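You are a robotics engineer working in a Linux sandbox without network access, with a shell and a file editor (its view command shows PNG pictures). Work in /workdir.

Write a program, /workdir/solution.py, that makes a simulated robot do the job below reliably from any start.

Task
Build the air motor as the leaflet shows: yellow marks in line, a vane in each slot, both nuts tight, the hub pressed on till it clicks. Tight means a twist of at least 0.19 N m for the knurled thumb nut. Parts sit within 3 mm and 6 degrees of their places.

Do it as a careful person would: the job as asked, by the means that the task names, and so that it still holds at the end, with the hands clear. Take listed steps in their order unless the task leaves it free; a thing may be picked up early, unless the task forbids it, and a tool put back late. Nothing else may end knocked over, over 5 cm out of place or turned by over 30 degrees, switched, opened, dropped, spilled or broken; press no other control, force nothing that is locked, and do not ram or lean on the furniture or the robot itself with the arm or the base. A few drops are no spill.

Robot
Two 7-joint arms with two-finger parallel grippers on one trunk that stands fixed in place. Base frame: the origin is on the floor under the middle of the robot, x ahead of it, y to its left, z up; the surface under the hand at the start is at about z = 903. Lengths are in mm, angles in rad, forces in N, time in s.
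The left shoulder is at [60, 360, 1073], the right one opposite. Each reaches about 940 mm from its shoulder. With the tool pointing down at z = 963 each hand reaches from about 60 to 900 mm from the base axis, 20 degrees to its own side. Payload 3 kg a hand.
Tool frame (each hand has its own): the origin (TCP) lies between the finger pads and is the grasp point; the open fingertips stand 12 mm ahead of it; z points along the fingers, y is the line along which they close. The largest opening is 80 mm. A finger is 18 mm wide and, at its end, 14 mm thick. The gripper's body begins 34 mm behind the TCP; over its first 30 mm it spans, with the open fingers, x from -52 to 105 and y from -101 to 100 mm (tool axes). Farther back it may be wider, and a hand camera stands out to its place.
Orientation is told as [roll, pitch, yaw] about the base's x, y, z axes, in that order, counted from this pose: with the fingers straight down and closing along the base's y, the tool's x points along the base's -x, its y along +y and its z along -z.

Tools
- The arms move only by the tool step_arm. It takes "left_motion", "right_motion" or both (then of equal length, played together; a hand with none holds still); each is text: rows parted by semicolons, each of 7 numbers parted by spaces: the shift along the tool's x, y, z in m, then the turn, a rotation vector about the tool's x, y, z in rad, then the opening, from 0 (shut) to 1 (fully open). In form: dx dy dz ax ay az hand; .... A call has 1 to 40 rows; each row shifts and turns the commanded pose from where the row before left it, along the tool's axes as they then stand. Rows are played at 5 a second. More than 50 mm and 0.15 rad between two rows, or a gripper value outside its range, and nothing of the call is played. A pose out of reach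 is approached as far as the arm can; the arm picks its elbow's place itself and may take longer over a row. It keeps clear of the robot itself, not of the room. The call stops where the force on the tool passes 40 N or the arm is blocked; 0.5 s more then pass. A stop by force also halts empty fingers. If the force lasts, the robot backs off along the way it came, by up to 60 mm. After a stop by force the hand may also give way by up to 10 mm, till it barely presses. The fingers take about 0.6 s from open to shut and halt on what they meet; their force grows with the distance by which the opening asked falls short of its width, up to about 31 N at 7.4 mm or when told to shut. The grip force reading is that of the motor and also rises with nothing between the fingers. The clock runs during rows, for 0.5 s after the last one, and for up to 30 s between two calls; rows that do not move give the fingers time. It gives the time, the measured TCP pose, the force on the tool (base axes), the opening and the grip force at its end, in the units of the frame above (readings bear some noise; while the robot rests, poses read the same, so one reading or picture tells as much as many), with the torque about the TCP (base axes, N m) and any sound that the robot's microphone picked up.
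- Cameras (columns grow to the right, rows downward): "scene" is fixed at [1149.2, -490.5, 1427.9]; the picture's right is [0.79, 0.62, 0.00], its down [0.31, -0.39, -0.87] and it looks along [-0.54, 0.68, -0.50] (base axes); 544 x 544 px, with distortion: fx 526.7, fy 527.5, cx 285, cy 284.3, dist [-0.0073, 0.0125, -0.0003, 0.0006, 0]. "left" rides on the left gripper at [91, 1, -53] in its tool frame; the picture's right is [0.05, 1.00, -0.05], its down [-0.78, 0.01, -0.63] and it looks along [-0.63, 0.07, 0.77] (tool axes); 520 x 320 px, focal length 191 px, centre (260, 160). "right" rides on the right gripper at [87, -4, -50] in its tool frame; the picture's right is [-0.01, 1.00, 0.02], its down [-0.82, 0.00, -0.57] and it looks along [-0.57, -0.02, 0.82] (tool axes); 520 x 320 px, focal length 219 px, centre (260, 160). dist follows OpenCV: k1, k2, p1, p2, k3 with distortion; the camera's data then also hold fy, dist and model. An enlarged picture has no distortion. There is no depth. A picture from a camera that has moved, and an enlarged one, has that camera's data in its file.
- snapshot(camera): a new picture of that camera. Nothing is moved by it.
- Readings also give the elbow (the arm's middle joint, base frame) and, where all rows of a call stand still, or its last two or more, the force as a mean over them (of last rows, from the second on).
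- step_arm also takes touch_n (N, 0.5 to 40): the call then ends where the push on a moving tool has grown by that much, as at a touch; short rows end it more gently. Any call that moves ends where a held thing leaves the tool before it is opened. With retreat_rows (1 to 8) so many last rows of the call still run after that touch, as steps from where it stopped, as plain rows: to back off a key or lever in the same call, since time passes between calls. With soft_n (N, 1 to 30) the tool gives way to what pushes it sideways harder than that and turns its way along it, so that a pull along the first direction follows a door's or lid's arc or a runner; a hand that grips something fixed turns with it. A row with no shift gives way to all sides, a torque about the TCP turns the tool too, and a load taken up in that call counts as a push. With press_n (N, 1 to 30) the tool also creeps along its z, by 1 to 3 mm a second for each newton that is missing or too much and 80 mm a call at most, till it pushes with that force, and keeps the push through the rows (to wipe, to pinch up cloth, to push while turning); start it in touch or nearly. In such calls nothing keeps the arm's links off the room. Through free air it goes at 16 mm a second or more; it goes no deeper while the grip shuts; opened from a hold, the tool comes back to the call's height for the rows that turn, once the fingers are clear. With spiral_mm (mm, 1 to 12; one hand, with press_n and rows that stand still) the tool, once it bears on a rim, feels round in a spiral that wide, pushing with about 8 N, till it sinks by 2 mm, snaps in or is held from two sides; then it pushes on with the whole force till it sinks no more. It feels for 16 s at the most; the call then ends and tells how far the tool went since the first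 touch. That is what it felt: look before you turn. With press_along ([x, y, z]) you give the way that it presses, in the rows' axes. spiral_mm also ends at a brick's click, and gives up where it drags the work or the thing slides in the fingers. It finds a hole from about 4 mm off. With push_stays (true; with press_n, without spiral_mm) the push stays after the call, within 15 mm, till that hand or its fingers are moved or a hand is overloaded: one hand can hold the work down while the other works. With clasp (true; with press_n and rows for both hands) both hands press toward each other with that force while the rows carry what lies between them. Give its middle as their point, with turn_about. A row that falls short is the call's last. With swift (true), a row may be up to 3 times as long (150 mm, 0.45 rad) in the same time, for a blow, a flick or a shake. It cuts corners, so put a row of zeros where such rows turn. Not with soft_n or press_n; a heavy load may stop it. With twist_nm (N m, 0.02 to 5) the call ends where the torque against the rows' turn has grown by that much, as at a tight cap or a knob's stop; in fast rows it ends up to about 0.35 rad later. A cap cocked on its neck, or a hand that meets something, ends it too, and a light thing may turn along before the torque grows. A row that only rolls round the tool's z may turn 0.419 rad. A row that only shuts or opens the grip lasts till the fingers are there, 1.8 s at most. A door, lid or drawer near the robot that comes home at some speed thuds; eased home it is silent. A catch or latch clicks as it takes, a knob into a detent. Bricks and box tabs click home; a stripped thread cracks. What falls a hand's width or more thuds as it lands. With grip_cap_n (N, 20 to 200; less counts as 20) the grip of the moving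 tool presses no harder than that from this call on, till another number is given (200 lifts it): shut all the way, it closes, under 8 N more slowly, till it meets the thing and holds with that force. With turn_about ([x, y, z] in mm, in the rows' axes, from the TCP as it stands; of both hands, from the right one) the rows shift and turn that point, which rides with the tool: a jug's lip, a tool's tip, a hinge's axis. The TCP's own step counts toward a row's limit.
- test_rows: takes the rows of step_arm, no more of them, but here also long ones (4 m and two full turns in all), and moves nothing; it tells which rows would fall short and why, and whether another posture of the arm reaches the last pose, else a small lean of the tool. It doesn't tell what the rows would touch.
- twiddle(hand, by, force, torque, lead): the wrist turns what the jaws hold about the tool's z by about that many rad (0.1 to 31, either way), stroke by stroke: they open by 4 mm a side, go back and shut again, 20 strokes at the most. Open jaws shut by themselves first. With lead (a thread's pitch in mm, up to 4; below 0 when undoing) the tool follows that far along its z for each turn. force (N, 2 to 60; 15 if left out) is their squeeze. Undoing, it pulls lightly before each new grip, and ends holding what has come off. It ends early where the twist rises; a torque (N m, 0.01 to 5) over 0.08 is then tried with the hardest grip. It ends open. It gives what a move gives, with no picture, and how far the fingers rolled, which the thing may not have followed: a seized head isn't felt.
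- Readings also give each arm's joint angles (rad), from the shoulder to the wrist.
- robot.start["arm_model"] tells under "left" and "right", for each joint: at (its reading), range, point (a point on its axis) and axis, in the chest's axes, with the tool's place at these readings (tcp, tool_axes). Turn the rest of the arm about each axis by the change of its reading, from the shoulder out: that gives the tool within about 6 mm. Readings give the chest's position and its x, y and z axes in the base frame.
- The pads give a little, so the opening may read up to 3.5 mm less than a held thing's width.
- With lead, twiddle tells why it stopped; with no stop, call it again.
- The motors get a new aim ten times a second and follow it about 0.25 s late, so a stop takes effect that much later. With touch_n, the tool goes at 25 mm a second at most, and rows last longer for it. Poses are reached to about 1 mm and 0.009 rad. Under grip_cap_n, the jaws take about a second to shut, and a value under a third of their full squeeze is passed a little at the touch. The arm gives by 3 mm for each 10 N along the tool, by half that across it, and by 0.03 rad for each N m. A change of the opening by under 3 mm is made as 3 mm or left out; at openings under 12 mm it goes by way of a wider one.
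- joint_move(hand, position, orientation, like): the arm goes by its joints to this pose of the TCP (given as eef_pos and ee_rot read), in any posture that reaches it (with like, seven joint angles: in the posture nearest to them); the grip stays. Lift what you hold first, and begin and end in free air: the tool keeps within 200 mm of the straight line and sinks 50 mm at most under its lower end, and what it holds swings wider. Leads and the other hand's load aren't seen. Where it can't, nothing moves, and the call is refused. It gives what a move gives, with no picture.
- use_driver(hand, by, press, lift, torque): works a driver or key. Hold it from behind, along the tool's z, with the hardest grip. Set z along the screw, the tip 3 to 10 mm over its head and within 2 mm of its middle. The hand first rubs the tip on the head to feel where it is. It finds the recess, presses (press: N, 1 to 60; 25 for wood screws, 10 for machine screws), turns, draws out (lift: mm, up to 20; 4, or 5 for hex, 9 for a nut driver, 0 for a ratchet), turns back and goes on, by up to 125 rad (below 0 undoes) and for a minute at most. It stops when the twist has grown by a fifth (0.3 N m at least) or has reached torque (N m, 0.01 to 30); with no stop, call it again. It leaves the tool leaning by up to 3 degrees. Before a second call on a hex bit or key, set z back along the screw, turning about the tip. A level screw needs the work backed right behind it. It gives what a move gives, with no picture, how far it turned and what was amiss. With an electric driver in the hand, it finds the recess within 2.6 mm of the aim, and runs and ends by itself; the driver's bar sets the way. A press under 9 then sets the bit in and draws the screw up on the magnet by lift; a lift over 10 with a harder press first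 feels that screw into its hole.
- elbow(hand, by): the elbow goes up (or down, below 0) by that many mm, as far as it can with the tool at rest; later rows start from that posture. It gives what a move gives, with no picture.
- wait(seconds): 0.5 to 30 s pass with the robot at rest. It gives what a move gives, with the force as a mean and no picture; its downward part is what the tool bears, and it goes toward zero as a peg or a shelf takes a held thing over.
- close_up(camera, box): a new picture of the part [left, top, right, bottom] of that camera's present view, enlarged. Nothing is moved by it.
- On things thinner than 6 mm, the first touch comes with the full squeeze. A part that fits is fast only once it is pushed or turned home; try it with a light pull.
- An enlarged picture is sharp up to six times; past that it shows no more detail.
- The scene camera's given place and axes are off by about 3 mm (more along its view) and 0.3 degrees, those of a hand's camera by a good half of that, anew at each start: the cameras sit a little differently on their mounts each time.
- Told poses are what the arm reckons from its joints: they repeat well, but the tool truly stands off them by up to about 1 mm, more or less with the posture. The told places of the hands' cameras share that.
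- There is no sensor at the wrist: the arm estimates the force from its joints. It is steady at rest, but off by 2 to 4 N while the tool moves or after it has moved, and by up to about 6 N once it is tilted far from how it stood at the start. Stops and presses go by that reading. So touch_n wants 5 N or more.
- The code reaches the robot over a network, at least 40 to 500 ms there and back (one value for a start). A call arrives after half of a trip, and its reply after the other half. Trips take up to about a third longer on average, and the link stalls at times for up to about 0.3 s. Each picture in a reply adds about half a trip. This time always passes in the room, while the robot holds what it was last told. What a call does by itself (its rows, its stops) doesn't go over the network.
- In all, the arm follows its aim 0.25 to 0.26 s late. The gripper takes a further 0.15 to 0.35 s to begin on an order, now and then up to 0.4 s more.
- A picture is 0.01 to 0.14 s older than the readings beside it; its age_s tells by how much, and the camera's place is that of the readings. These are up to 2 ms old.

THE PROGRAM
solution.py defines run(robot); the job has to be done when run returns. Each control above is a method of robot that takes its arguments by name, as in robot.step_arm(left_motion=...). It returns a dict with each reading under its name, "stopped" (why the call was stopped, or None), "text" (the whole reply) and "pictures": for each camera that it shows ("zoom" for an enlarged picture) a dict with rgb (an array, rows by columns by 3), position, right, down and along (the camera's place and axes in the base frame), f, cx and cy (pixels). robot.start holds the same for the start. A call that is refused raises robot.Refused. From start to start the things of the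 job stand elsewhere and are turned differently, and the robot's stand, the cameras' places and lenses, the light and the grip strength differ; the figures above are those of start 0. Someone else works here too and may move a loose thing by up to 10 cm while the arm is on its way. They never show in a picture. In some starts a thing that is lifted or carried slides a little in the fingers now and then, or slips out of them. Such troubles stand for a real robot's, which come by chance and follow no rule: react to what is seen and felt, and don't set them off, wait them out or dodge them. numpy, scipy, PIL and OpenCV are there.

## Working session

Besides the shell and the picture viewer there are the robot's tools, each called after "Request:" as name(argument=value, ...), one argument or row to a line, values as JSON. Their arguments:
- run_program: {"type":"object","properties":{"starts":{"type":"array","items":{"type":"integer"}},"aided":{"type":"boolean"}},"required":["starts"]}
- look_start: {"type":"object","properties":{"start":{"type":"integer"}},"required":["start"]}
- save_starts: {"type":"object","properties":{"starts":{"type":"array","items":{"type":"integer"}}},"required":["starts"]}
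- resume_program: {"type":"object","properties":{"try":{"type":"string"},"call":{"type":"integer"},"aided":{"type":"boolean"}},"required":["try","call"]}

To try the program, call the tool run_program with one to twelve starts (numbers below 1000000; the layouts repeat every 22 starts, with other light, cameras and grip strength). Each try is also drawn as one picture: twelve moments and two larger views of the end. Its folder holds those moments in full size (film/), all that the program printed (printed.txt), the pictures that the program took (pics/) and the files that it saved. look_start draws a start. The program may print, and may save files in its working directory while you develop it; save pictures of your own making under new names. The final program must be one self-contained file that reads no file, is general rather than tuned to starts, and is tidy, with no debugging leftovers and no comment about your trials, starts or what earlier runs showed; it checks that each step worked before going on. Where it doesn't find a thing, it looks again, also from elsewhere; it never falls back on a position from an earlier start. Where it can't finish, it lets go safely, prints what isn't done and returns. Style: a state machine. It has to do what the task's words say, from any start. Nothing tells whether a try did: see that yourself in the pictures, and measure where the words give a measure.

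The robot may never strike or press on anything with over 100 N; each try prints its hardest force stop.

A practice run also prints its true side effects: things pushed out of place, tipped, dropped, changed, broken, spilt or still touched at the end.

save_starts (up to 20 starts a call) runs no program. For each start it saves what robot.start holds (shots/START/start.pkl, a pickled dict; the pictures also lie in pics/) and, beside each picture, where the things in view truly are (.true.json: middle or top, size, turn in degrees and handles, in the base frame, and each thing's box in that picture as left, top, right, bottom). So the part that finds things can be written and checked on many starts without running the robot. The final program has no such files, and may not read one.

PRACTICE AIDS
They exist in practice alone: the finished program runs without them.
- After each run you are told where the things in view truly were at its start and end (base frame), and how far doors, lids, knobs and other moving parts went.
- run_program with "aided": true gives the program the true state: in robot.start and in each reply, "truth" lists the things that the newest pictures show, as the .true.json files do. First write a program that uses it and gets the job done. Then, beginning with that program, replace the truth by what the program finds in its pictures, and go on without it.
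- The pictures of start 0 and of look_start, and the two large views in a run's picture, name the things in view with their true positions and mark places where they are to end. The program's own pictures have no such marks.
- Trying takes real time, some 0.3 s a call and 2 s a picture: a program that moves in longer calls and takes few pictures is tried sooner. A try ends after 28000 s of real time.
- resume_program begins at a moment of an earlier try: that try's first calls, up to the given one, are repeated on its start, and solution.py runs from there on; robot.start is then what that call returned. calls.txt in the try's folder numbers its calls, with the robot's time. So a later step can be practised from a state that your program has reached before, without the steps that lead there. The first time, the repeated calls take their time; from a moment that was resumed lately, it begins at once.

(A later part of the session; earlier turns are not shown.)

View /workdir/tmp/m0.png

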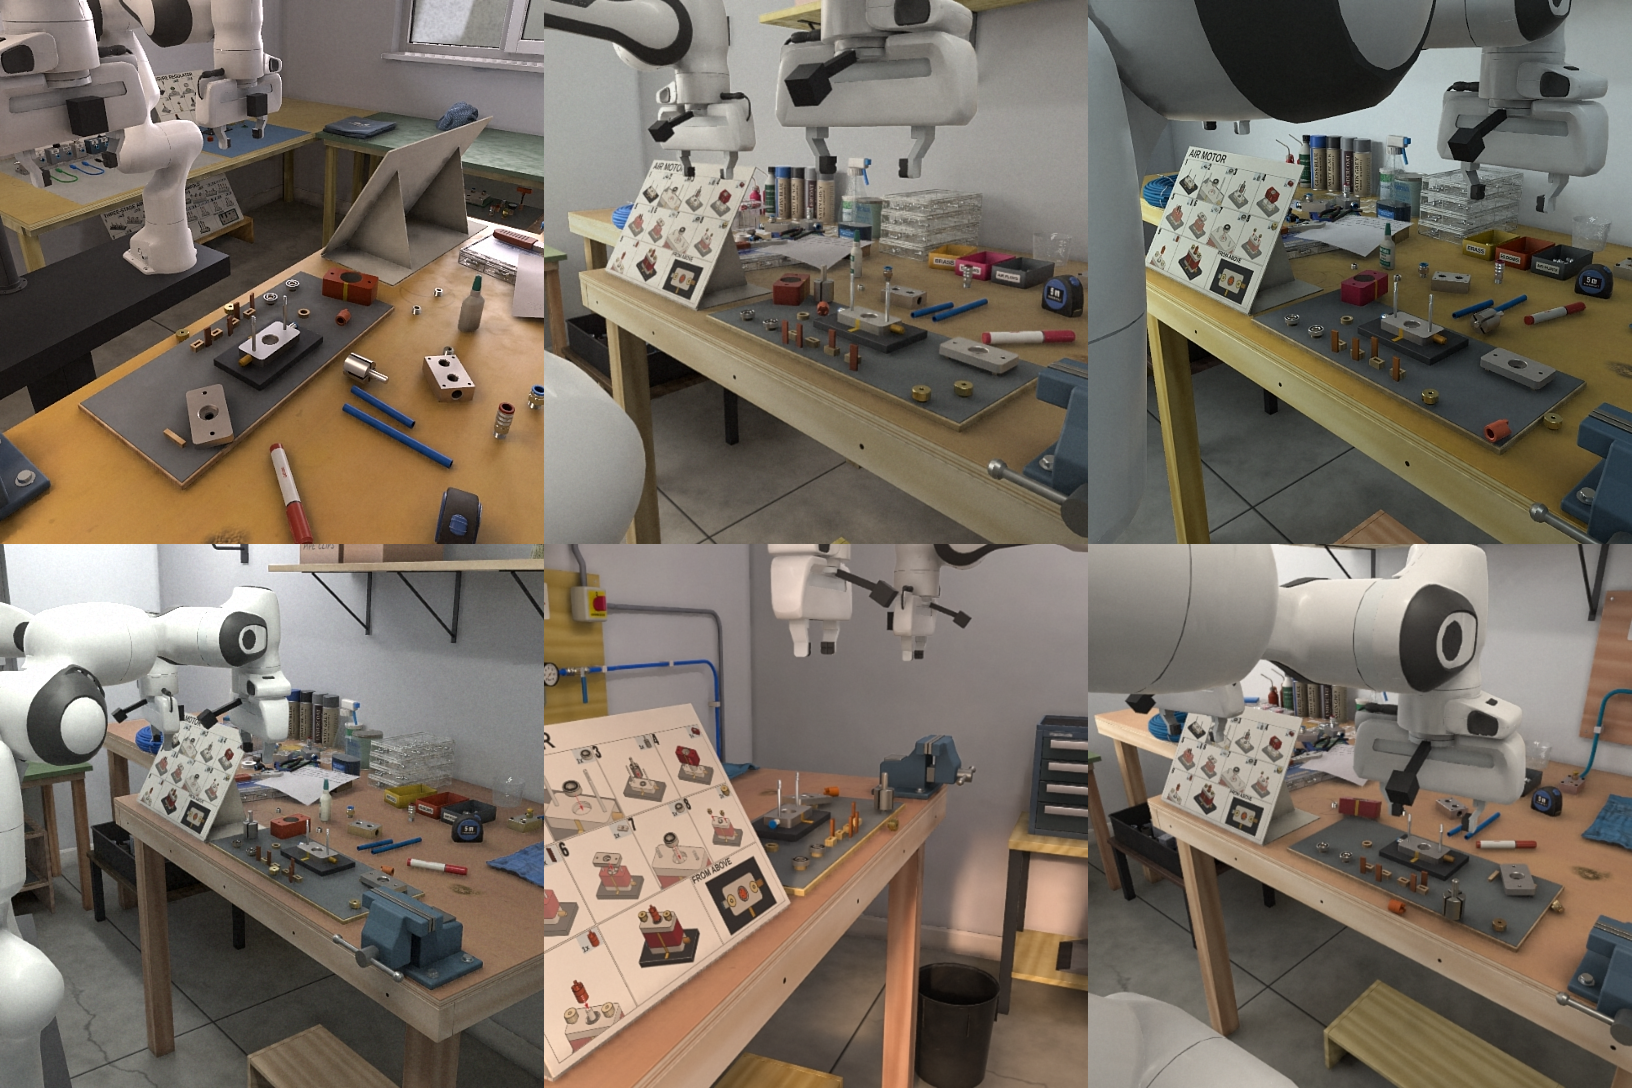

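View /workdir/tmp/m1.png

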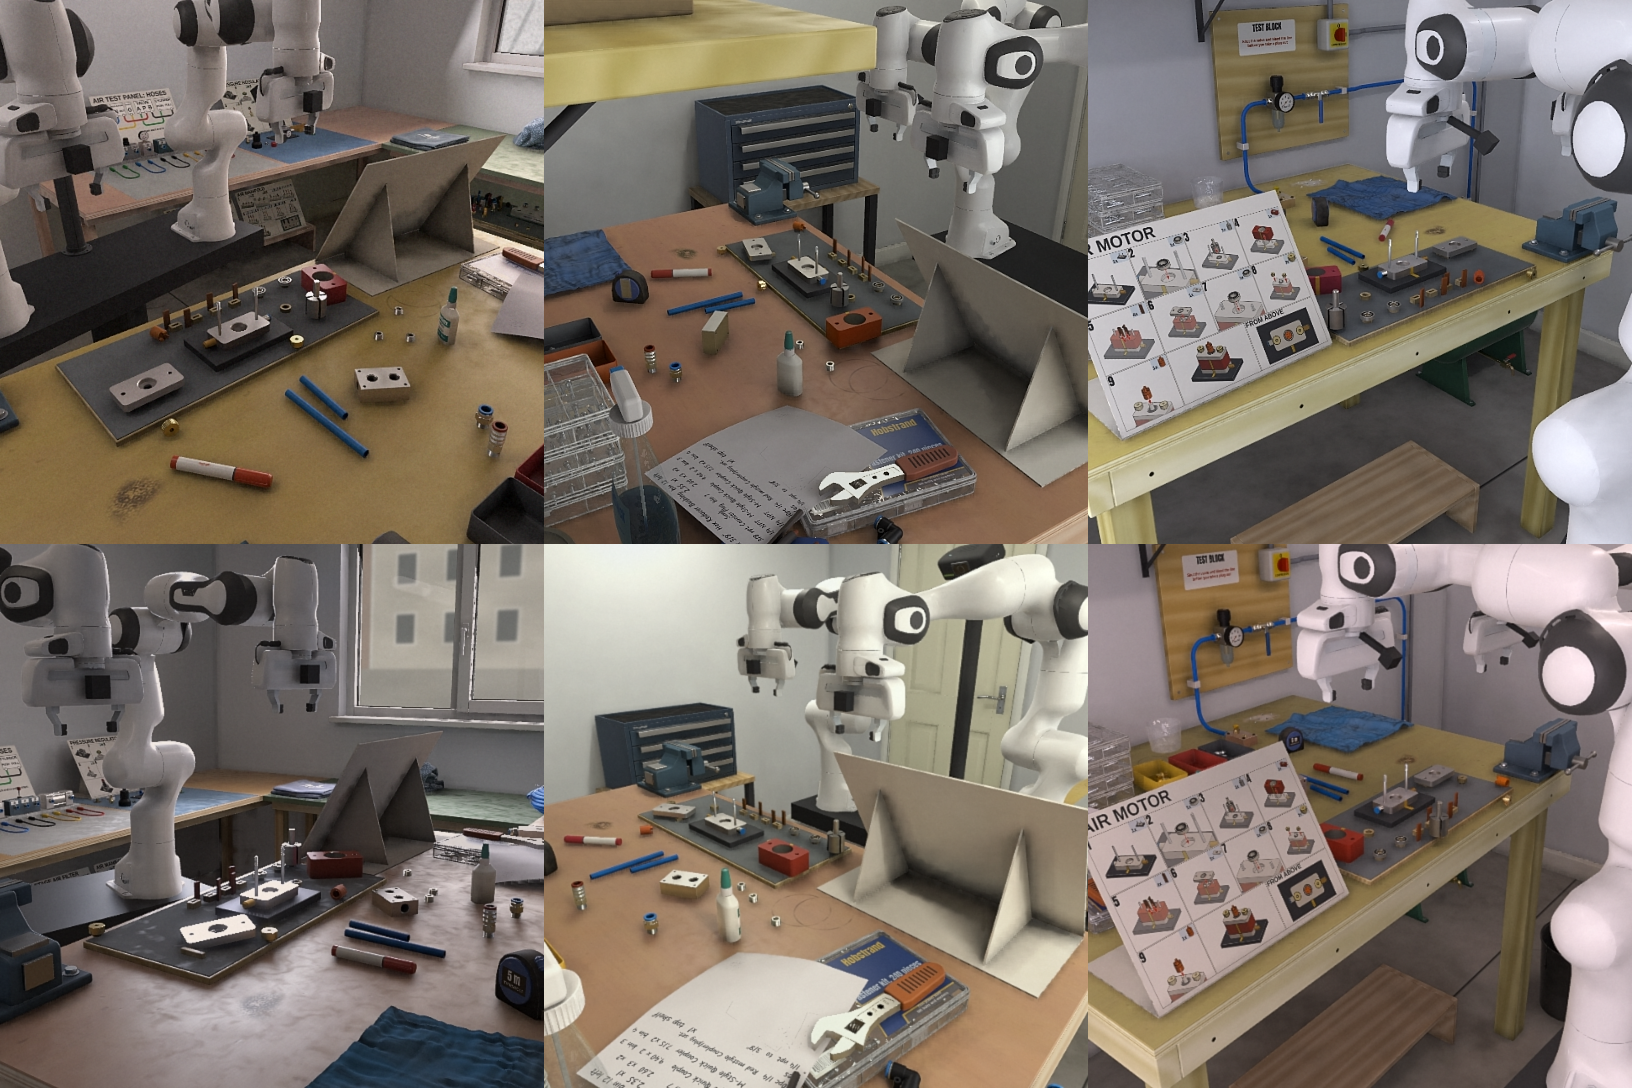

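```bash
cd /workdir; cat > tmp/tab.py <<'E'
import json,glob,pickle
T={}
for i in range(22):
    th={}
    for c in ['scene','right','left']:
        for t in json.load(open(f'shots/{i}/pics/000_{c}.true.json'))['things']:
            th[(t['name'],tuple(t.get('centre',t.get('top',[0]))))]=t
    T[i]=th
names=sorted({k[0] for i in T for k in T[i]})
print(names)
for n in names:
    if 'vice' in n: continue
    print('==',n)
    for i in T:
        print(i,' | '.join(f"{[int(x) for x in t['centre']]} {[int(x) for x in t.get('size',[])]} y{t.get('yaw'):.0f} t{t.get('tilt')} z{[int(x) for x in t.get('foot_top_z')]}" for k,t in sorted(T[i].items(),key=lambda kv:kv[0][1][1]) if k[0]==n))
E
python3 tmp/tab.py
```

```text
['air motor base', 'ball bearing', 'knurled thumb nut', 'motor end plate', 'motor kit board', 'motor leaflet', 'orange drive hub', 'pipe plug', 'red motor cylinder', 'rotor vane', 'slotted rotor', 'vice jaw', 'vice screw bar']
== air motor base
0 [706, 28, 960] [158, 97, 92] y-91 t0 z[914, 1006]
1 
2 [714, -15, 963] [160, 98, 93] y-90 t0 z[917, 1010]
3 
4 [772, -10, 953] [167, 102, 97] y-91 t0 z[904, 1001]
5 [754, -288, 957] [162, 99, 94] y-101 t0 z[910, 1004]
6 
7 
8 [684, -178, 957] [169, 103, 98] y-105 t0 z[908, 1006]
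9 
10 
11 [709, 76, 962] [168, 103, 98] y-86 t0 z[913, 1011]
12 [744, -146, 959] [166, 102, 97] y-93 t0 z[911, 1008]
13 
14 
15 
16 [782, -157, 967] [164, 100, 95] y-93 t0 z[919, 1015]
17 [755, -159, 968] [166, 102, 97] y-93 t0 z[919, 1016]
18 
19 
20 
21 [706, 88, 951] [165, 101, 96] y-85 t0 z[903, 998]
== ball bearing
0 [606, 150, 924] [26, 26, 7] y-91 t0 z[921, 928] | [607, 215, 924] [26, 26, 7] y-91 t0 z[921, 928]
1 [630, -93, 915] [27, 27, 8] y-101 t0 z[911, 919] | [643, -27, 915] [27, 27, 8] y-101 t0 z[911, 919]
2 [610, 107, 927] [26, 26, 8] y-90 t0 z[923, 931] | [610, 172, 927] [26, 26, 8] y-90 t0 z[923, 931]
3 [662, 247, 919] [26, 26, 8] y-78 t0 z[915, 923] | [648, 312, 919] [26, 26, 8] y-78 t0 z[915, 923]
4 [666, 118, 915] [27, 27, 8] y119 t0 z[911, 919] | [667, 187, 915] [27, 27, 8] y-91 t0 z[911, 919]
5 [675, -146, 920] [27, 27, 8] y-101 t0 z[916, 924] | [688, -80, 920] [27, 27, 8] y-101 t0 z[916, 924]
6 [652, -82, 916] [27, 27, 8] y-101 t0 z[912, 920] | [665, -16, 916] [27, 27, 8] y-101 t0 z[912, 920]
7 [657, -56, 916] [27, 27, 8] y-93 t0 z[912, 920] | [661, 11, 916] [27, 27, 8] y-93 t0 z[912, 920]
8 [612, -26, 919] [28, 28, 8] y-105 t0 z[915, 923] | [629, 41, 919] [28, 28, 8] y-2 t0 z[915, 923]
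9 [592, 258, 918] [28, 28, 8] y-75 t0 z[914, 922] | [575, 325, 918] [28, 28, 8] y-75 t0 z[914, 922]
10 [608, 8, 914] [27, 27, 8] y-89 t0 z[910, 917] | [606, 76, 914] [27, 27, 8] y-168 t0 z[910, 917]
11 [591, 196, 924] [28, 28, 8] y-86 t0 z[920, 928] | [586, 265, 924] [28, 28, 8] y100 t0 z[920, 928]
12 [643, -13, 922] [27, 27, 8] y-153 t0 z[918, 926] | [647, 56, 922] [27, 27, 8] y-93 t0 z[918, 926]
13 [677, 143, 916] [26, 26, 8] y-81 t0 z[912, 920] | [667, 209, 916] [26, 26, 8] y-132 t0 z[912, 920]
14 [560, 206, 926] [27, 27, 8] y-81 t0 z[923, 930] | [549, 272, 926] [27, 27, 8] y-81 t0 z[923, 930]
15 [713, -93, 912] [27, 27, 8] y-100 t0 z[908, 916] | [725, -27, 912] [27, 27, 8] y-100 t0 z[908, 916]
16 [683, -26, 930] [27, 27, 8] y-27 t0 z[926, 934] | [687, 41, 930] [27, 27, 8] y-93 t0 z[926, 934]
17 [655, -26, 930] [27, 27, 8] y-93 t0 z[926, 934] | [659, 42, 930] [27, 27, 8] y-93 t0 z[926, 934]
18 [627, -61, 922] [28, 28, 8] y-94 t0 z[918, 926] | [631, 8, 922] [28, 28, 8] y-94 t0 z[918, 926]
19 [604, 227, 925] [27, 27, 8] y-30 t0 z[921, 928] | [591, 294, 925] [27, 27, 8] y-79 t0 z[921, 928]
20 [634, 168, 923] [27, 27, 8] y-116 t0 z[919, 927] | [627, 236, 923] [27, 27, 8] y-84 t0 z[919, 927]
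21 [589, 204, 913] [27, 27, 8] y-85 t0 z[909, 917] | [583, 272, 913] [27, 27, 8] y-85 t0 z[909, 917]
== knurled thumb nut
0 [553, -21, 911] [22, 22, 15] y-24 t0 z[903, 918] | [572, 78, 922] [22, 22, 15] y76 t0 z[914, 929]
1 [588, -444, 912] [22, 22, 15] y-173 t0 z[905, 920] | [544, -408, 912] [22, 22, 15] y-28 t0 z[905, 920]
2 [673, -293, 913] [22, 22, 15] y-118 t0 z[905, 921] | [590, -157, 924] [22, 22, 15] y-6 t0 z[917, 932]
3 [749, -102, 916] [22, 22, 15] y71 t0 z[909, 924] | [666, 118, 916] [22, 22, 15] y-50 t0 z[909, 924]
4 [662, -271, 912] [23, 23, 16] y-10 t0 z[904, 920] | [603, -105, 903] [23, 23, 16] y84 t90 z[887, 920]
5 [710, -563, 908] [22, 22, 15] y-153 t48 z[893, 923] | [595, -485, 917] [22, 22, 15] y-149 t0 z[910, 925]
6 [800, -442, 905] [22, 22, 15] y71 t90 z[889, 921] | [819, -174, 913] [22, 22, 15] y99 t0 z[906, 921]
7 [841, -435, 902] [22, 22, 15] y15 t0 z[894, 909] | [855, -216, 905] [22, 22, 15] y89 t90 z[891, 918]
8 [462, -355, 907] [23, 23, 16] y-98 t90 z[893, 921] | [772, -154, 916] [23, 23, 16] y49 t0 z[908, 924]
9 [652, -121, 915] [23, 23, 16] y-74 t0 z[907, 923] | [843, 58, 915] [23, 23, 16] y14 t0 z[907, 923]
10 [719, -364, 911] [22, 22, 15] y-13 t0 z[903, 918] | [651, -258, 911] [22, 22, 15] y-156 t0 z[903, 918]
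11 [688, -148, 921] [23, 23, 16] y-79 t0 z[913, 929] | [553, -139, 912] [23, 23, 16] y101 t90 z[896, 928]
12 [571, -408, 909] [23, 23, 16] y48 t48 z[892, 926] | [686, 29, 919] [23, 23, 16] y-127 t0 z[911, 927]
13 [732, -217, 913] [22, 22, 15] y-104 t0 z[906, 921] | [803, 170, 913] [22, 22, 15] y-5 t0 z[906, 921]
14 [541, -52, 915] [22, 22, 15] y-78 t90 z[900, 931] | [522, 137, 914] [22, 22, 15] y173 t50 z[900, 929]
15 [686, -448, 909] [22, 22, 15] y83 t0 z[902, 917] | [712, -324, 909] [22, 22, 15] y-167 t0 z[902, 917]
16 [763, -440, 916] [22, 22, 15] y-102 t0 z[908, 923] | [805, -264, 927] [22, 22, 15] y-75 t0 z[919, 935]
17 [847, -324, 917] [23, 23, 16] y-131 t48 z[900, 935] | [614, -148, 927] [23, 23, 16] y-38 t0 z[919, 935]
18 [818, -348, 910] [23, 23, 16] y-43 t26 z[895, 924] | [579, -231, 919] [23, 23, 16] y90 t0 z[911, 927]
19 [826, -132, 922] [23, 23, 16] y42 t0 z[914, 929] | [711, -9, 922] [23, 23, 16] y-138 t0 z[914, 929]
20 [676, -217, 920] [23, 23, 16] y145 t0 z[912, 928] | [714, -198, 920] [23, 23, 16] y176 t0 z[912, 928]
21 [603, -39, 910] [22, 22, 15] y62 t0 z[903, 918] | [815, -4, 899] [22, 22, 15] y-92 t0 z[891, 906]
== motor end plate
0 [737, -138, 926] [97, 52, 12] y-37 t7 z[914, 937]
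1 [697, -422, 918] [99, 53, 12] y-101 t0 z[912, 925]
2 [738, -199, 930] [98, 53, 12] y-90 t0 z[924, 937]
3 [852, -40, 922] [98, 53, 12] y101 t0 z[916, 928]
4 [804, -179, 917] [102, 55, 13] y69 t7 z[904, 930]
5 [751, -481, 920] [99, 53, 12] y19 t6 z[909, 931]
6 [720, -414, 919] [100, 54, 13] y-101 t0 z[913, 926]
7 [783, -362, 919] [99, 53, 12] y-108 t0 z[913, 925]
8 [659, -372, 922] [103, 56, 13] y-105 t0 z[916, 929]
9 [792, 1, 920] [104, 56, 13] y68 t7 z[907, 934]
10 [745, -301, 917] [100, 54, 13] y-61 t0 z[911, 923]
11 [747, -114, 927] [103, 55, 13] y-86 t0 z[921, 934]
12 [745, -346, 925] [102, 55, 13] y-105 t0 z[919, 931]
13 [855, -145, 919] [98, 53, 12] y106 t0 z[913, 926]
14 [746, -66, 930] [99, 53, 12] y85 t0 z[924, 936]
15 [785, -419, 916] [99, 53, 12] y-100 t0 z[909, 922]
16 [797, -368, 932] [100, 54, 13] y93 t7 z[919, 944]
17 [769, -351, 933] [102, 55, 13] y-93 t0 z[927, 940]
18 [750, -373, 924] [103, 55, 13] y-89 t7 z[911, 936]
19 [800, -57, 928] [102, 55, 13] y141 t0 z[922, 934]
20 [799, -132, 926] [101, 55, 13] y-84 t0 z[920, 933]
21 [742, -75, 915] [101, 54, 13] y-126 t7 z[902, 928]
== motor kit board
0 [678, 29, 914] [520, 223, 21] y-91 t0 z[903, 924]
1 
2 [686, -15, 916] [527, 226, 22] y-90 t0 z[905, 927]
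3 [760, 142, 908] [528, 226, 22] y-78 t0 z[897, 919]
4 
5 [726, -282, 909] [534, 229, 22] y-101 t0 z[898, 920]
6 [704, -220, 905] [539, 231, 22] y-101 t0 z[894, 916]
7 
8 [656, -171, 907] [555, 238, 23] y-105 t0 z[896, 919]
9 
10 
11 
12 [714, -144, 910] [548, 235, 23] y-93 t0 z[899, 922]
13 [770, 34, 905] [527, 226, 22] y-81 t0 z[894, 916]
14 
15 
16 
17 [726, -158, 919] [547, 235, 22] y-93 t0 z[907, 930]
18 
19 [704, 117, 913] [547, 235, 22] y-79 t0 z[902, 925]
20 [725, 50, 912] [545, 234, 22] y-84 t0 z[901, 923]
21 
== motor leaflet
0 
1 [777, 297, 1026] [420, 193, 265] y-101 t0 z[893, 1158]
2 
3 [644, 621, 1030] [420, 193, 265] y-79 t0 z[897, 1163]
4 [742, 508, 1025] [420, 193, 265] y-94 t0 z[892, 1158]
5 
6 [786, 303, 1027] [420, 193, 265] y-106 t0 z[894, 1159]
7 [725, 332, 1027] [420, 193, 265] y-92 t0 z[894, 1159]
8 
9 [561, 658, 1028] [420, 193, 265] y-78 t0 z[895, 1160]
10 [643, 421, 1024] [420, 193, 265] y-90 t0 z[891, 1157]
11 [629, 609, 1034] [420, 193, 265] y-86 t0 z[901, 1166]
12 [729, 408, 1032] [420, 193, 265] y-95 t0 z[899, 1165]
13 [682, 577, 1027] [420, 193, 265] y-78 t0 z[894, 1160]
14 [545, 621, 1037] [420, 193, 265] y-84 t0 z[904, 1170]
15 
16 [762, 397, 1040] [420, 193, 265] y-92 t0 z[908, 1173]
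17 
18 [721, 364, 1032] [420, 193, 265] y-93 t0 z[900, 1165]
19 [602, 648, 1035] [420, 193, 265] y-79 t0 z[902, 1167]
20 [639, 580, 1033] [420, 193, 265] y-86 t0 z[901, 1166]
21 [612, 610, 1024] [420, 193, 265] y-84 t0 z[891, 1156]
== orange drive hub
0 [747, 181, 924] [20, 20, 28] y39 t90 z[914, 935]
1 [743, -119, 915] [21, 21, 29] y-143 t90 z[905, 925]
2 [590, -264, 927] [21, 21, 28] y-6 t90 z[917, 937]
3 [895, 15, 919] [21, 21, 28] y-22 t90 z[909, 929]
4 [786, -270, 915] [22, 22, 29] y41 t90 z[904, 926]
5 [576, -308, 909] [21, 21, 29] y176 t90 z[896, 921]
6 [618, -307, 916] [21, 21, 29] y0 t90 z[906, 927]
7 [619, -430, 916] [21, 21, 29] y108 t90 z[905, 926]
8 [537, -250, 919] [22, 22, 30] y-63 t90 z[908, 930]
9 [772, 287, 918] [22, 22, 30] y-37 t90 z[907, 929]
10 [843, -265, 902] [21, 21, 29] y-118 t90 z[891, 913]
11 [608, -200, 924] [22, 22, 30] y2 t90 z[913, 935]
12 [825, -184, 922] [22, 22, 29] y-61 t90 z[911, 932]
13 [652, -101, 905] [21, 21, 28] y-169 t90 z[890, 919]
14 [613, -134, 926] [21, 21, 29] y38 t90 z[916, 937]
15 [678, -496, 901] [21, 21, 28] y172 t90 z[886, 915]
16 [913, -161, 918] [21, 21, 29] y-130 t90 z[904, 932]
17 [619, -359, 930] [22, 22, 29] y104 t90 z[919, 941]
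18 [587, -123, 922] [22, 22, 30] y62 t90 z[911, 933]
19 [820, 91, 925] [22, 22, 29] y-155 t90 z[914, 935]
20 [685, -118, 923] [21, 21, 29] y-104 t90 z[912, 934]
21 [775, -192, 901] [21, 21, 29] y-68 t90 z[889, 914]
== pipe plug
0 
1 [882, 51, 899] [16, 16, 11] y-43 t0 z[893, 904]
2 
3 
4 
5 
6 
7 [906, 117, 899] [16, 16, 11] y-34 t0 z[894, 905]
8 
9 [741, 528, 900] [16, 16, 11] y-55 t0 z[895, 906]
10 [841, 110, 897] [16, 16, 11] y-21 t0 z[891, 902] | [851, 159, 897] [16, 16, 11] y-64 t0 z[891, 902]
11 
12 
13 
14 [766, 359, 910] [16, 16, 11] y-67 t0 z[904, 915] | [776, 403, 910] [16, 16, 11] y-83 t0 z[904, 915]
15 
16 
17 
18 
19 
20 
21 
== red motor cylinder
0 [705, 268, 933] [97, 52, 37] y13 t0 z[914, 951]
1 [793, -8, 924] [99, 53, 38] y24 t0 z[905, 943]
2 [797, 180, 936] [98, 53, 38] y12 t0 z[917, 954]
3 [811, 350, 928] [98, 53, 38] y-166 t0 z[909, 946]
4 [806, 173, 924] [102, 55, 39] y163 t0 z[904, 943]
5 [901, -58, 925] [99, 53, 38] y-81 t19 z[898, 951]
6 [744, 10, 925] [100, 54, 38] y155 t0 z[906, 944]
7 [813, 64, 924] [99, 53, 38] y-5 t0 z[905, 943]
8 [801, -18, 928] [103, 56, 40] y-133 t0 z[908, 947]
9 [664, 392, 927] [104, 56, 40] y-126 t0 z[907, 947]
10 [733, 110, 922] [100, 54, 38] y-86 t0 z[903, 941]
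11 [670, 303, 933] [103, 55, 40] y10 t0 z[913, 952]
12 [784, 4, 931] [102, 55, 39] y63 t0 z[911, 950]
13 [722, 275, 925] [98, 53, 38] y-161 t0 z[906, 943]
14 [678, 352, 935] [99, 53, 38] y-122 t0 z[916, 954]
15 [875, -91, 921] [99, 53, 38] y3 t0 z[902, 940]
16 [790, 57, 939] [100, 54, 39] y-118 t0 z[919, 958]
17 [812, 23, 939] [102, 55, 39] y84 t0 z[919, 958]
18 [806, -13, 931] [103, 55, 40] y-56 t0 z[911, 951]
19 [760, 353, 933] [102, 55, 39] y-107 t0 z[914, 953]
20 [794, 267, 932] [101, 55, 39] y-99 t0 z[912, 951]
21 [736, 293, 922] [101, 54, 39] y-144 t0 z[903, 941]
== rotor vane
0 [612, -16, 932] [12, 4, 36] y84 t0 z[914, 950] | [618, 29, 932] [12, 4, 36] y104 t0 z[914, 950] | [597, 68, 932] [12, 4, 36] y82 t0 z[914, 950] | [597, 108, 932] [12, 4, 36] y106 t0 z[914, 950]
1 [571, -293, 923] [12, 4, 37] y92 t0 z[905, 942] | [602, -236, 923] [12, 4, 37] y79 t0 z[905, 942] | [595, -181, 923] [12, 4, 37] y72 t0 z[905, 942] | [594, -153, 923] [12, 4, 37] y79 t0 z[905, 942]
2 [601, -85, 935] [12, 4, 37] y85 t0 z[917, 953] | [624, -18, 935] [12, 4, 37] y90 t0 z[917, 953] | [601, 0, 935] [12, 4, 37] y100 t0 z[917, 953] | [596, 42, 935] [12, 4, 37] y103 t0 z[917, 953]
3 [683, 67, 927] [12, 4, 37] y86 t0 z[909, 945] | [705, 106, 927] [12, 4, 37] y95 t0 z[909, 945] | [675, 169, 927] [12, 4, 37] y102 t0 z[909, 945] | [664, 208, 927] [12, 4, 37] y119 t0 z[909, 945]
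4 [676, -94, 923] [12, 4, 38] y93 t0 z[904, 942] | [648, -27, 923] [12, 4, 38] y96 t0 z[904, 942] | [648, 5, 923] [12, 4, 38] y92 t0 z[904, 942] | [671, 34, 923] [12, 4, 38] y89 t0 z[904, 942]
5 [651, -329, 928] [12, 4, 37] y88 t0 z[910, 947] | [634, -314, 928] [12, 4, 37] y74 t0 z[910, 947] | [636, -241, 928] [12, 4, 37] y83 t0 z[910, 947] | [647, -200, 928] [12, 4, 37] y91 t0 z[910, 947]
6 [601, -275, 924] [12, 4, 38] y86 t0 z[906, 943] | [627, -249, 924] [12, 4, 38] y77 t0 z[906, 943] | [615, -182, 924] [12, 4, 38] y66 t0 z[906, 943] | [628, -124, 924] [12, 4, 38] y94 t0 z[906, 943]
7 [625, -263, 924] [12, 4, 37] y89 t0 z[905, 942] | [636, -193, 924] [12, 4, 37] y73 t0 z[905, 942] | [631, -146, 924] [12, 4, 37] y68 t0 z[905, 942] | [645, -103, 924] [12, 4, 37] y71 t0 z[905, 942]
8 [550, -206, 927] [12, 4, 39] y70 t0 z[908, 946] | [573, -172, 927] [12, 4, 39] y77 t0 z[908, 946] | [566, -147, 927] [12, 4, 39] y66 t0 z[908, 946] | [575, -73, 927] [12, 4, 39] y92 t0 z[908, 946]
9 [628, 84, 926] [12, 4, 39] y104 t0 z[907, 946] | [640, 122, 926] [12, 4, 39] y122 t0 z[907, 946] | [629, 164, 926] [12, 4, 39] y115 t0 z[907, 946] | [592, 190, 926] [12, 4, 39] y88 t0 z[907, 946]
10 [599, -195, 922] [12, 4, 38] y88 t0 z[903, 941] | [585, -145, 922] [12, 4, 38] y81 t0 z[903, 941] | [600, -76, 922] [12, 4, 38] y-92 t0 z[903, 941] | [585, -55, 922] [12, 4, 38] y83 t0 z[903, 941]
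11 [612, -19, 932] [12, 4, 39] y105 t0 z[913, 951] | [593, 29, 932] [12, 4, 39] y80 t0 z[913, 951] | [609, 81, 932] [12, 4, 39] y84 t0 z[913, 951] | [577, 157, 932] [12, 4, 39] y94 t0 z[913, 951]
12 [619, -212, 930] [12, 4, 38] y105 t0 z[911, 949] | [616, -142, 930] [12, 4, 38] y72 t0 z[911, 949] | [652, -99, 930] [12, 4, 38] y89 t0 z[911, 949] | [628, -86, 930] [12, 4, 38] y93 t0 z[911, 949]
13 [712, -20, 924] [12, 4, 37] y89 t0 z[906, 942] | [710, 14, 924] [12, 4, 37] y89 t0 z[906, 942] | [678, 36, 924] [12, 4, 37] y111 t0 z[906, 942] | [698, 98, 924] [12, 4, 37] y87 t0 z[906, 942]
14 [572, 16, 935] [12, 4, 37] y108 t0 z[916, 953] | [556, 61, 935] [12, 4, 37] y90 t0 z[916, 953] | [585, 121, 935] [12, 4, 37] y109 t0 z[916, 953] | [560, 143, 935] [12, 4, 37] y95 t0 z[916, 953]
15 [669, -293, 920] [12, 4, 37] y84 t0 z[902, 939] | [672, -242, 920] [12, 4, 37] y90 t0 z[902, 939] | [714, -178, 920] [12, 4, 37] y64 t0 z[902, 939] | [677, -150, 920] [12, 4, 37] y89 t0 z[902, 939]
16 [654, -222, 938] [12, 4, 38] y73 t0 z[919, 957] | [661, -158, 938] [12, 4, 38] y70 t0 z[919, 957] | [669, -114, 938] [12, 4, 38] y90 t0 z[919, 957] | [652, -84, 938] [12, 4, 38] y98 t0 z[919, 957]
17 [654, -217, 938] [12, 4, 38] y85 t0 z[919, 957] | [637, -197, 938] [12, 4, 38] y100 t0 z[919, 957] | [649, -131, 938] [12, 4, 38] y87 t0 z[919, 957] | [631, -70, 938] [12, 4, 38] y88 t0 z[919, 957]
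18 [619, -279, 931] [12, 4, 39] y97 t0 z[911, 950] | [623, -230, 931] [12, 4, 39] y91 t0 z[911, 950] | [606, -190, 931] [12, 4, 39] y85 t0 z[911, 950] | [618, -100, 931] [12, 4, 39] y74 t0 z[911, 950]
19 [623, 21, 933] [12, 4, 38] y92 t0 z[914, 952] | [614, 78, 933] [12, 4, 38] y105 t0 z[914, 952] | [626, 142, 933] [12, 4, 38] y90 t0 z[914, 952] | [602, 150, 933] [12, 4, 38] y97 t0 z[914, 952]
20 [646, -43, 931] [12, 4, 38] y105 t0 z[912, 950] | [659, 32, 931] [12, 4, 38] y116 t0 z[912, 950] | [628, 55, 931] [12, 4, 38] y107 t0 z[912, 950] | [656, 98, 931] [12, 4, 38] y85 t0 z[912, 950]
21 [612, 39, 921] [12, 4, 38] y105 t0 z[903, 940] | [590, 70, 921] [12, 4, 38] y104 t0 z[903, 940] | [572, 110, 921] [12, 4, 38] y114 t0 z[903, 940] | [598, 173, 921] [12, 4, 38] y100 t0 z[903, 940]
== slotted rotor
0 [853, 79, 922] [37, 37, 73] y138 t90 z[903, 940]
1 [804, -77, 942] [38, 38, 75] y20 t0 z[905, 980]
2 [866, -65, 924] [37, 37, 74] y88 t90 z[898, 951]
3 [702, 354, 946] [37, 37, 74] y-46 t0 z[909, 983]
4 [646, -193, 943] [39, 39, 77] y76 t0 z[904, 982]
5 [594, -405, 947] [38, 38, 75] y-32 t0 z[910, 985]
6 [787, -75, 944] [38, 38, 76] y147 t0 z[906, 982]
7 [767, -48, 943] [38, 38, 75] y76 t0 z[905, 980]
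8 [661, 99, 947] [39, 39, 78] y171 t0 z[908, 986]
9 [563, 372, 946] [40, 40, 79] y171 t0 z[907, 986]
10 [611, 143, 941] [38, 38, 76] y73 t0 z[903, 979]
11 [559, 114, 952] [39, 39, 78] y139 t0 z[913, 991]
12 [703, 128, 950] [39, 39, 77] y75 t0 z[911, 988]
13 [843, 251, 943] [37, 37, 74] y-60 t0 z[906, 980]
14 [512, 319, 954] [38, 38, 75] y-19 t0 z[916, 991]
15 [782, -50, 939] [38, 38, 75] y-116 t0 z[902, 977]
16 [938, 21, 927] [38, 38, 76] y-94 t90 z[901, 953]
17 [715, 98, 958] [39, 39, 77] y-71 t0 z[919, 996]
18 [644, 70, 950] [39, 39, 78] y-94 t0 z[911, 990]
19 [741, 258, 952] [39, 39, 77] y-33 t0 z[914, 991]
20 [625, -30, 951] [39, 39, 77] y123 t0 z[912, 989]
21 [792, 65, 941] [38, 38, 76] y-94 t0 z[903, 979]
```

```bash
cd /workdir; cat > tmp/tab2.py <<'E'
import pickle,numpy as np
from scipy.spatial.transform import Rotation as R
np.set_printoptions(precision=2,suppress=True,linewidth=200)
for i in range(22):
    d=pickle.load(open(f'shots/{i}/start.pkl','rb'))
    s=f"{i} scene {d['pictures']['scene']['position']} f{d['pictures']['scene']['f']:.0f}"
    for h in ['left','right']:
        p=np.array(d[h+'_eef_pos']);M=R.from_euler('xyz',d[h+'_ee_rot']).as_matrix()@np.diag([-1,1,-1])
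        c=d['pictures'][h]
        s+=f" | {p.round(0)} cam {(M.T@(c['position']-p)).round(0)} {M.T@c['along']} f{c['f']:.0f} {c.get('dist','')} {c['rgb'].shape[:2]}"
    print(s)
E
python3 tmp/tab2.py
```

```text
0 scene [1149.2 -490.5 1427.9] f527 | [ 452.  254. 1178.] cam [ 92.   2. -53.] [-0.63  0.07  0.78] f191  (320, 520) | [ 572. -163. 1243.] cam [ 88.  -4. -51.] [-0.57 -0.02  0.82] f219  (320, 520)
1 scene [ -45.1 -679.2 1227.2] f557 | [ 634.   50. 1161.] cam [ 93.   1. -53.] [-0.59 -0.01  0.81] f213  (320, 520) | [ 432. -390. 1196.] cam [ 84.   3. -50.] [-0.57  0.03  0.82] f191  (320, 520)
2 scene [  62.  -574.4 1338. ] f568 | [ 535.  222. 1263.] cam [ 89.   4. -50.] [-0.61  0.01  0.79] f214  (320, 520) | [ 648. -214. 1201.] cam [ 83.   5. -49.] [-0.55  0.    0.84] f228  (320, 520)
3 scene [   86.2 -1242.7  1547.7] f714 | [ 479.  336. 1187.] cam [ 84.  -2. -51.] [-0.52 -0.02  0.85] f199  (320, 520) | [ 557.  -57. 1243.] cam [ 85.  -3. -51.] [-0.61 -0.01  0.8 ] f216  (320, 520)
4 scene [ 290.2 1093.4 1246.5] f688 | [ 633.  214. 1232.] cam [ 90.   2. -52.] [-0.6   0.05  0.8 ] f205  (320, 520) | [ 618. -282. 1210.] cam [ 87.   2. -49.] [-0.61 -0.01  0.8 ] f194  (320, 520)
5 scene [ -85.8 -591.9 1427.4] f485 | [ 484.   29. 1213.] cam [ 85.  -4. -49.] [-0.5  -0.02  0.87] f231  (320, 520) | [ 423. -414. 1182.] cam [ 84.  -4. -52.] [-0.61 -0.06  0.79] f199  (320, 520)
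6 scene [1298.2 -797.9 1451.1] f550 | [ 612.   83. 1195.] cam [ 87.   5. -50.] [-0.6   0.03  0.8 ] f236  (320, 520) | [ 506. -358. 1160.] cam [ 83.  -2. -51.] [-0.51 -0.    0.86] f192  (320, 520)
7 scene [1532.   997.4 1625.6] f712 | [ 644.  117. 1207.] cam [ 91.   3. -53.] [-0.57  0.05  0.82] f215  (320, 520) | [ 430. -329. 1159.] cam [ 92.   6. -53.] [-0.58 -0.06  0.81] f190  (320, 520)
8 scene [ -76.4 1089.4 1553.7] f735 | [ 476.   94. 1232.] cam [ 87.  -3. -51.] [-0.49 -0.02  0.87] f196  (320, 520) | [ 393. -348. 1207.] cam [ 90.   6. -54.] [-0.54  0.02  0.84] f216  (320, 520)
9 scene [1588.4 -614.6 1294.6] f714 | [ 555.  387. 1232.] cam [ 83.  -3. -50.] [-0.51  0.06  0.86] f222  (320, 520) | [ 523.  -53. 1212.] cam [ 94.   3. -55.] [-0.53 -0.03  0.84] f202  (320, 520)
10 scene [1313.9  776.7 1360.8] f481 | [ 574.  159. 1167.] cam [ 89.  -4. -49.] [-0.62 -0.05  0.78] f196  (320, 520) | [ 448. -272. 1202.] cam [ 85.  -1. -52.] [-0.61 -0.07  0.79] f192  (320, 520)
11 scene [-253.7 1213.2 1610.5] f735 | [ 599.  332. 1266.] cam [ 86.   8. -49.] [-0.51  0.01  0.86] f235  (320, 520) | [ 661. -209. 1199.] cam [ 87.  -0. -51.] [-0.54  0.04  0.84] f209  (320, 520)
12 scene [ 258.6  903.  1448.6] f622 | [ 537.  181. 1156.] cam [ 88.   6. -51.] [-0.53  0.03  0.84] f212  (320, 520) | [ 532. -246. 1186.] cam [ 86.   6. -51.] [-0.62 -0.05  0.78] f221  (320, 520)
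13 scene [-409.3  923.6 1498.3] f724 | [ 485.  304. 1192.] cam [ 84.  -5. -50.] [-0.56 -0.02  0.83] f202  (320, 520) | [ 586. -165. 1182.] cam [ 89.   5. -55.] [-0.56  0.04  0.83] f222  (320, 520)
14 scene [-305.9 1257.3 1570.9] f735 | [ 594.  367. 1217.] cam [ 88.   2. -53.] [-0.51  0.03  0.86] f219  (320, 520) | [ 624. -130. 1215.] cam [ 84.  -1. -50.] [-0.53 -0.02  0.85] f205  (320, 520)
15 scene [-146.9 -662.4 1240.1] f602 | [ 430.  559. 1167.] cam [ 93.   8. -52.] [-0.54 -0.07  0.84] f212  (320, 520) | [ 421. -323. 1232.] cam [ 86.   6. -49.] [-0.54 -0.06  0.84] f195  (320, 520)
16 scene [1567.7 1061.2 1477.2] f721 | [ 532.  165. 1245.] cam [ 89.   5. -48.] [-0.52 -0.04  0.85] f191  (320, 520) | [ 569. -343. 1248.] cam [ 89.  -0. -54.] [-0.56 -0.01  0.83] f192  (320, 520)
17 scene [  25.9 1124.6 1609.9] f735 | [ 475.   98. 1218.] cam [ 86.   6. -53.] [-0.63 -0.05  0.78] f219  (320, 520) | [ 609. -297. 1182.] cam [ 83.   5. -50.] [-0.5  -0.06  0.86] f191  (320, 520)
18 scene [  28.5 -634.8 1453.4] f549 | [ 472.  112. 1252.] cam [ 85.   1. -48.] [-0.49  0.03  0.87] f223  (320, 520) | [ 474. -390. 1246.] cam [ 89.   2. -50.] [-0.52  0.05  0.85] f227  (320, 520)
19 scene [-106.6  929.2 1472.5] f537 | [ 487.  419. 1245.] cam [ 91.   3. -51.] [-0.53  0.03  0.85] f228  (320, 520) | [ 512. -110. 1197.] cam [ 93.  -1. -52.] [-0.53  0.05  0.84] f200  (320, 520)
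20 scene [1290.3 1039.3 1248.1] f482 | [ 448.  284. 1198.] cam [ 92.   2. -52.] [-0.55 -0.01  0.83] f234  (320, 520) | [ 486. -191. 1167.] cam [ 88.   2. -53.] [-0.61  0.05  0.79] f220  (320, 520)
21 scene [1362.3 -455.  1237.4] f532 | [ 463.  336. 1185.] cam [ 83.  -2. -49.] [-0.57 -0.01  0.82] f218  (320, 520) | [ 617. -167. 1225.] cam [ 87.   2. -52.] [-0.55 -0.04  0.84] f208  (320, 520)
```

```bash
cd /workdir; cat > solution.py <<'E'
import numpy as np, pickle
def run(robot):
    print([a for a in dir(robot) if not a.startswith('_')])
    print(robot.start.get('truth'))
    for box in ([0,190,140,330],[100,190,240,330],[0,290,140,430],[120,280,270,430],[20,350,170,500]):
        r=robot.close_up(camera='scene',box=box)
        print({k:(v if k!='pictures' else {a:{c:(d if c!='rgb' else d.shape) for c,d in b.items()} for a,b in v.items()}) for k,v in r.items()})
    r=robot.close_up(camera='right',box=[200,20,500,200])
    print({k:(v if k!='pictures' else {a:{c:(d if c!='rgb' else d.shape) for c,d in b.items()} for a,b in v.items()}) for k,v in r.items()})
    r=robot.step_arm(right_motion='0.01 0 0 0 0 0 1')
    print({k:(v if k!='pictures' else {a:{c:(d if c!='rgb' else d.shape) for c,d in b.items()} for a,b in v.items()}) for k,v in r.items()})
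    r=robot.test_rows(right_motion='-0.5 0 0.2 0 0 0 1')
    print(r)
E
```

```text
(no output)
```

Request:
run_program(
  starts=[11],
  aided=true,
)

```text
start 11: the program ran to its end; ended at 3 s after 8 calls; force stops 0; side effects: none; picture: runs/003_start11/film.png
truly, at the start (base frame, mm): ball bearing middle [591.0, 196.0, 924.0], turned -86.0 degrees; ball bearing middle [586.0, 265.0, 924.0], turned 100.0 degrees; slotted rotor middle [559.0, 114.0, 952.0], turned 139.0 degrees; red motor cylinder middle [670.0, 303.0, 933.0], turned 10.0 degrees; rotor vane middle [577.0, 157.0, 932.0], turned 94.0 degrees; rotor vane middle [609.0, 81.0, 932.0], turned 84.0 degrees; rotor vane middle [593.0, 29.0, 932.0], turned 80.0 degrees; rotor vane middle [612.0, -19.0, 932.0], turned 105.0 degrees; motor end plate middle [747.0, -114.0, 927.0], turned -86.0 degrees; knurled thumb nut middle [553.0, -139.0, 912.0], turned 101.0 degrees; knurled thumb nut middle [688.0, -148.0, 921.0], turned -79.0 degrees; orange drive hub middle [608.0, -200.0, 924.0], turned 2.0 degrees; vice jaw middle [576.0, -375.0, 970.0], slid to 0.0 (shut 0.0, open 80.0); vice screw bar middle [501.0, -380.0, 947.0], turned to 0.0 degrees (shut 0.0, open 200.0); motor leaflet middle [629.0, 609.0, 1034.0], turned -86.0 degrees; air motor base middle [709.0, 76.0, 962.0], turned -86.0 degrees
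truly, at the end (base frame, mm): ball bearing middle [591.0, 196.0, 924.0], turned -86.0 degrees; ball bearing middle [586.0, 265.0, 924.0], turned 100.0 degrees; slotted rotor middle [559.0, 114.0, 952.0], turned 139.0 degrees; red motor cylinder middle [670.0, 303.0, 933.0], turned 10.0 degrees; rotor vane middle [577.0, 157.0, 932.0], turned 94.0 degrees; rotor vane middle [609.0, 81.0, 932.0], turned 84.0 degrees; rotor vane middle [593.0, 29.0, 932.0], turned 80.0 degrees; rotor vane middle [612.0, -19.0, 932.0], turned 105.0 degrees; motor end plate middle [747.0, -114.0, 927.0], turned -86.0 degrees; knurled thumb nut middle [553.0, -139.0, 912.0], turned 101.0 degrees; knurled thumb nut middle [688.0, -148.0, 921.0], turned -79.0 degrees; orange drive hub middle [608.0, -200.0, 924.0], turned 2.0 degrees; vice jaw middle [576.0, -375.0, 970.0], slid to 0.0 (shut 0.0, open 80.0); vice screw bar middle [501.0, -380.0, 947.0], turned to 0.0 degrees (shut 0.0, open 200.0); motor leaflet middle [629.0, 609.0, 1034.0], turned -86.0 degrees; air motor base middle [709.0, 76.0, 962.0], turned -86.0 degrees
truly, parts that move: vice jaw slides from 0 (shut) to 80 (open) mm: 0 at the start, 0 to 0 on the way, 0 at the end; vice screw bar turns from 0 (shut) to 200 (open) degrees: 0 at the start, 0 to 0 on the way, 0 at the end
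: the arm is stretched; short by 380.0 mm and 0.0 rad; no clear posture reaches the last pose from here)', 'truth': [{'name': 'ball bearing', 'centre': [591.0, 196.0, 924.0], 'size': [28.0, 28.0, 8.0], 'yaw': -86.0, 'tilt': 0, 'foot_top_z': [920.0, 928.0]}, {'name': 'ball bearing', 'centre': [586.0, 265.0, 924.0], 'size': [28.0, 28.0, 8.0], 'yaw': 100.0, 'tilt': 0, 'foot_top_z': [920.0, 928.0]}, {'name': 'slotted rotor', 'centre': [559.0, 114.0, 952.0], 'size': [39.0, 39.0, 78.0], 'yaw': 139.0, 'tilt': 0, 'foot_top_z': [913.0, 991.0]}, {'name': 'red motor cylinder', 'centre': [670.0, 303.0, 933.0], 'size': [103.0, 55.0, 40.0], 'yaw': 10.0, 'tilt': 0, 'foot_top_z': [913.0, 952.0]}, {'name': 'rotor vane', 'centre': [577.0, 157.0, 932.0], 'size': [12.0, 4.0, 39.0], 'yaw': 94.0, 'tilt': 0, 'foot_top_z': [913.0, 951.0]}, {'name': 'rotor vane', 'centre': [609.0, 81.0, 932.0], 'size': [12.0, 4.0, 39.0], 'yaw': 84.0, 'tilt': 0, 'foot_top_z': [913.0, 951.0]}, {'name': 'rotor vane', 'centre': [593.0, 29.0, 932.0], 'size': [12.0, 4.0, 39.0], 'yaw': 80.0, 'tilt': 0, 'foot_top_z': [913.0, 951.0]}, {'name': 'rotor vane', 'centre': [612.0, -19.0, 932.0], 'size': [12.0, 4.0, 39.0], 'yaw': 105.0, 'tilt': 0, 'foot_top_z': [913.0, 951.0]}, {'name': 'motor end plate', 'centre': [747.0, -114.0, 927.0], 'size': [103.0, 55.0, 13.0], 'yaw': -86.0, 'tilt': 0, 'foot_top_z': [921.0, 934.0]}, {'name': 'knurled thumb nut', 'centre': [553.0, -139.0, 912.0], 'size': [23.0, 23.0, 16.0], 'yaw': 101.0, 'tilt': 90, 'foot_top_z': [896.0, 928.0]}, {'name': 'knurled thumb nut', 'centre': [688.0, -148.0, 921.0], 'size': [23.0, 23.0, 16.0], 'yaw': -79.0, 'tilt': 0, 'foot_top_z': [913.0, 929.0]}, {'name': 'orange drive hub', 'centre': [608.0, -200.0, 924.0], 'size': [22.0, 22.0, 30.0], 'yaw': 2.0, 'tilt': 90, 'foot_top_z':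 [913.0, 935.0]}, {'name': 'vice jaw', 'centre': [576.0, -375.0, 970.0], 'moves': 'slides', 'axis': [-1.0, -0.07, 0.0], 'now': 0.0, 'shut_open': [0.0, 80.0]}, {'name': 'vice screw bar', 'centre': [501.0, -380.0, 947.0], 'handles': [[499.0, -380.0, 947.0]], 'moves': 'turns', 'axis': [-1.0, -0.07, 0.0], 'pivot': [517.0, -379.0, 947.0], 'now': 0.0, 'shut_open': [0.0, 200.0]}, {'name': 'motor leaflet', 'centre': [629.0, 609.0, 1034.0], 'size': [420.0, 193.0, 265.0], 'yaw': -86.0, 'tilt': 0, 'foot_top_z': [901.0, 1166.0]}, {'name': 'air motor base', 'centre': [709.0, 76.0, 962.0], 'size': [168.0, 103.0, 98.0], 'yaw': -86.0, 'tilt': 0, 'foot_top_z': [913.0, 1011.0]}], 'pictures': {}}
```

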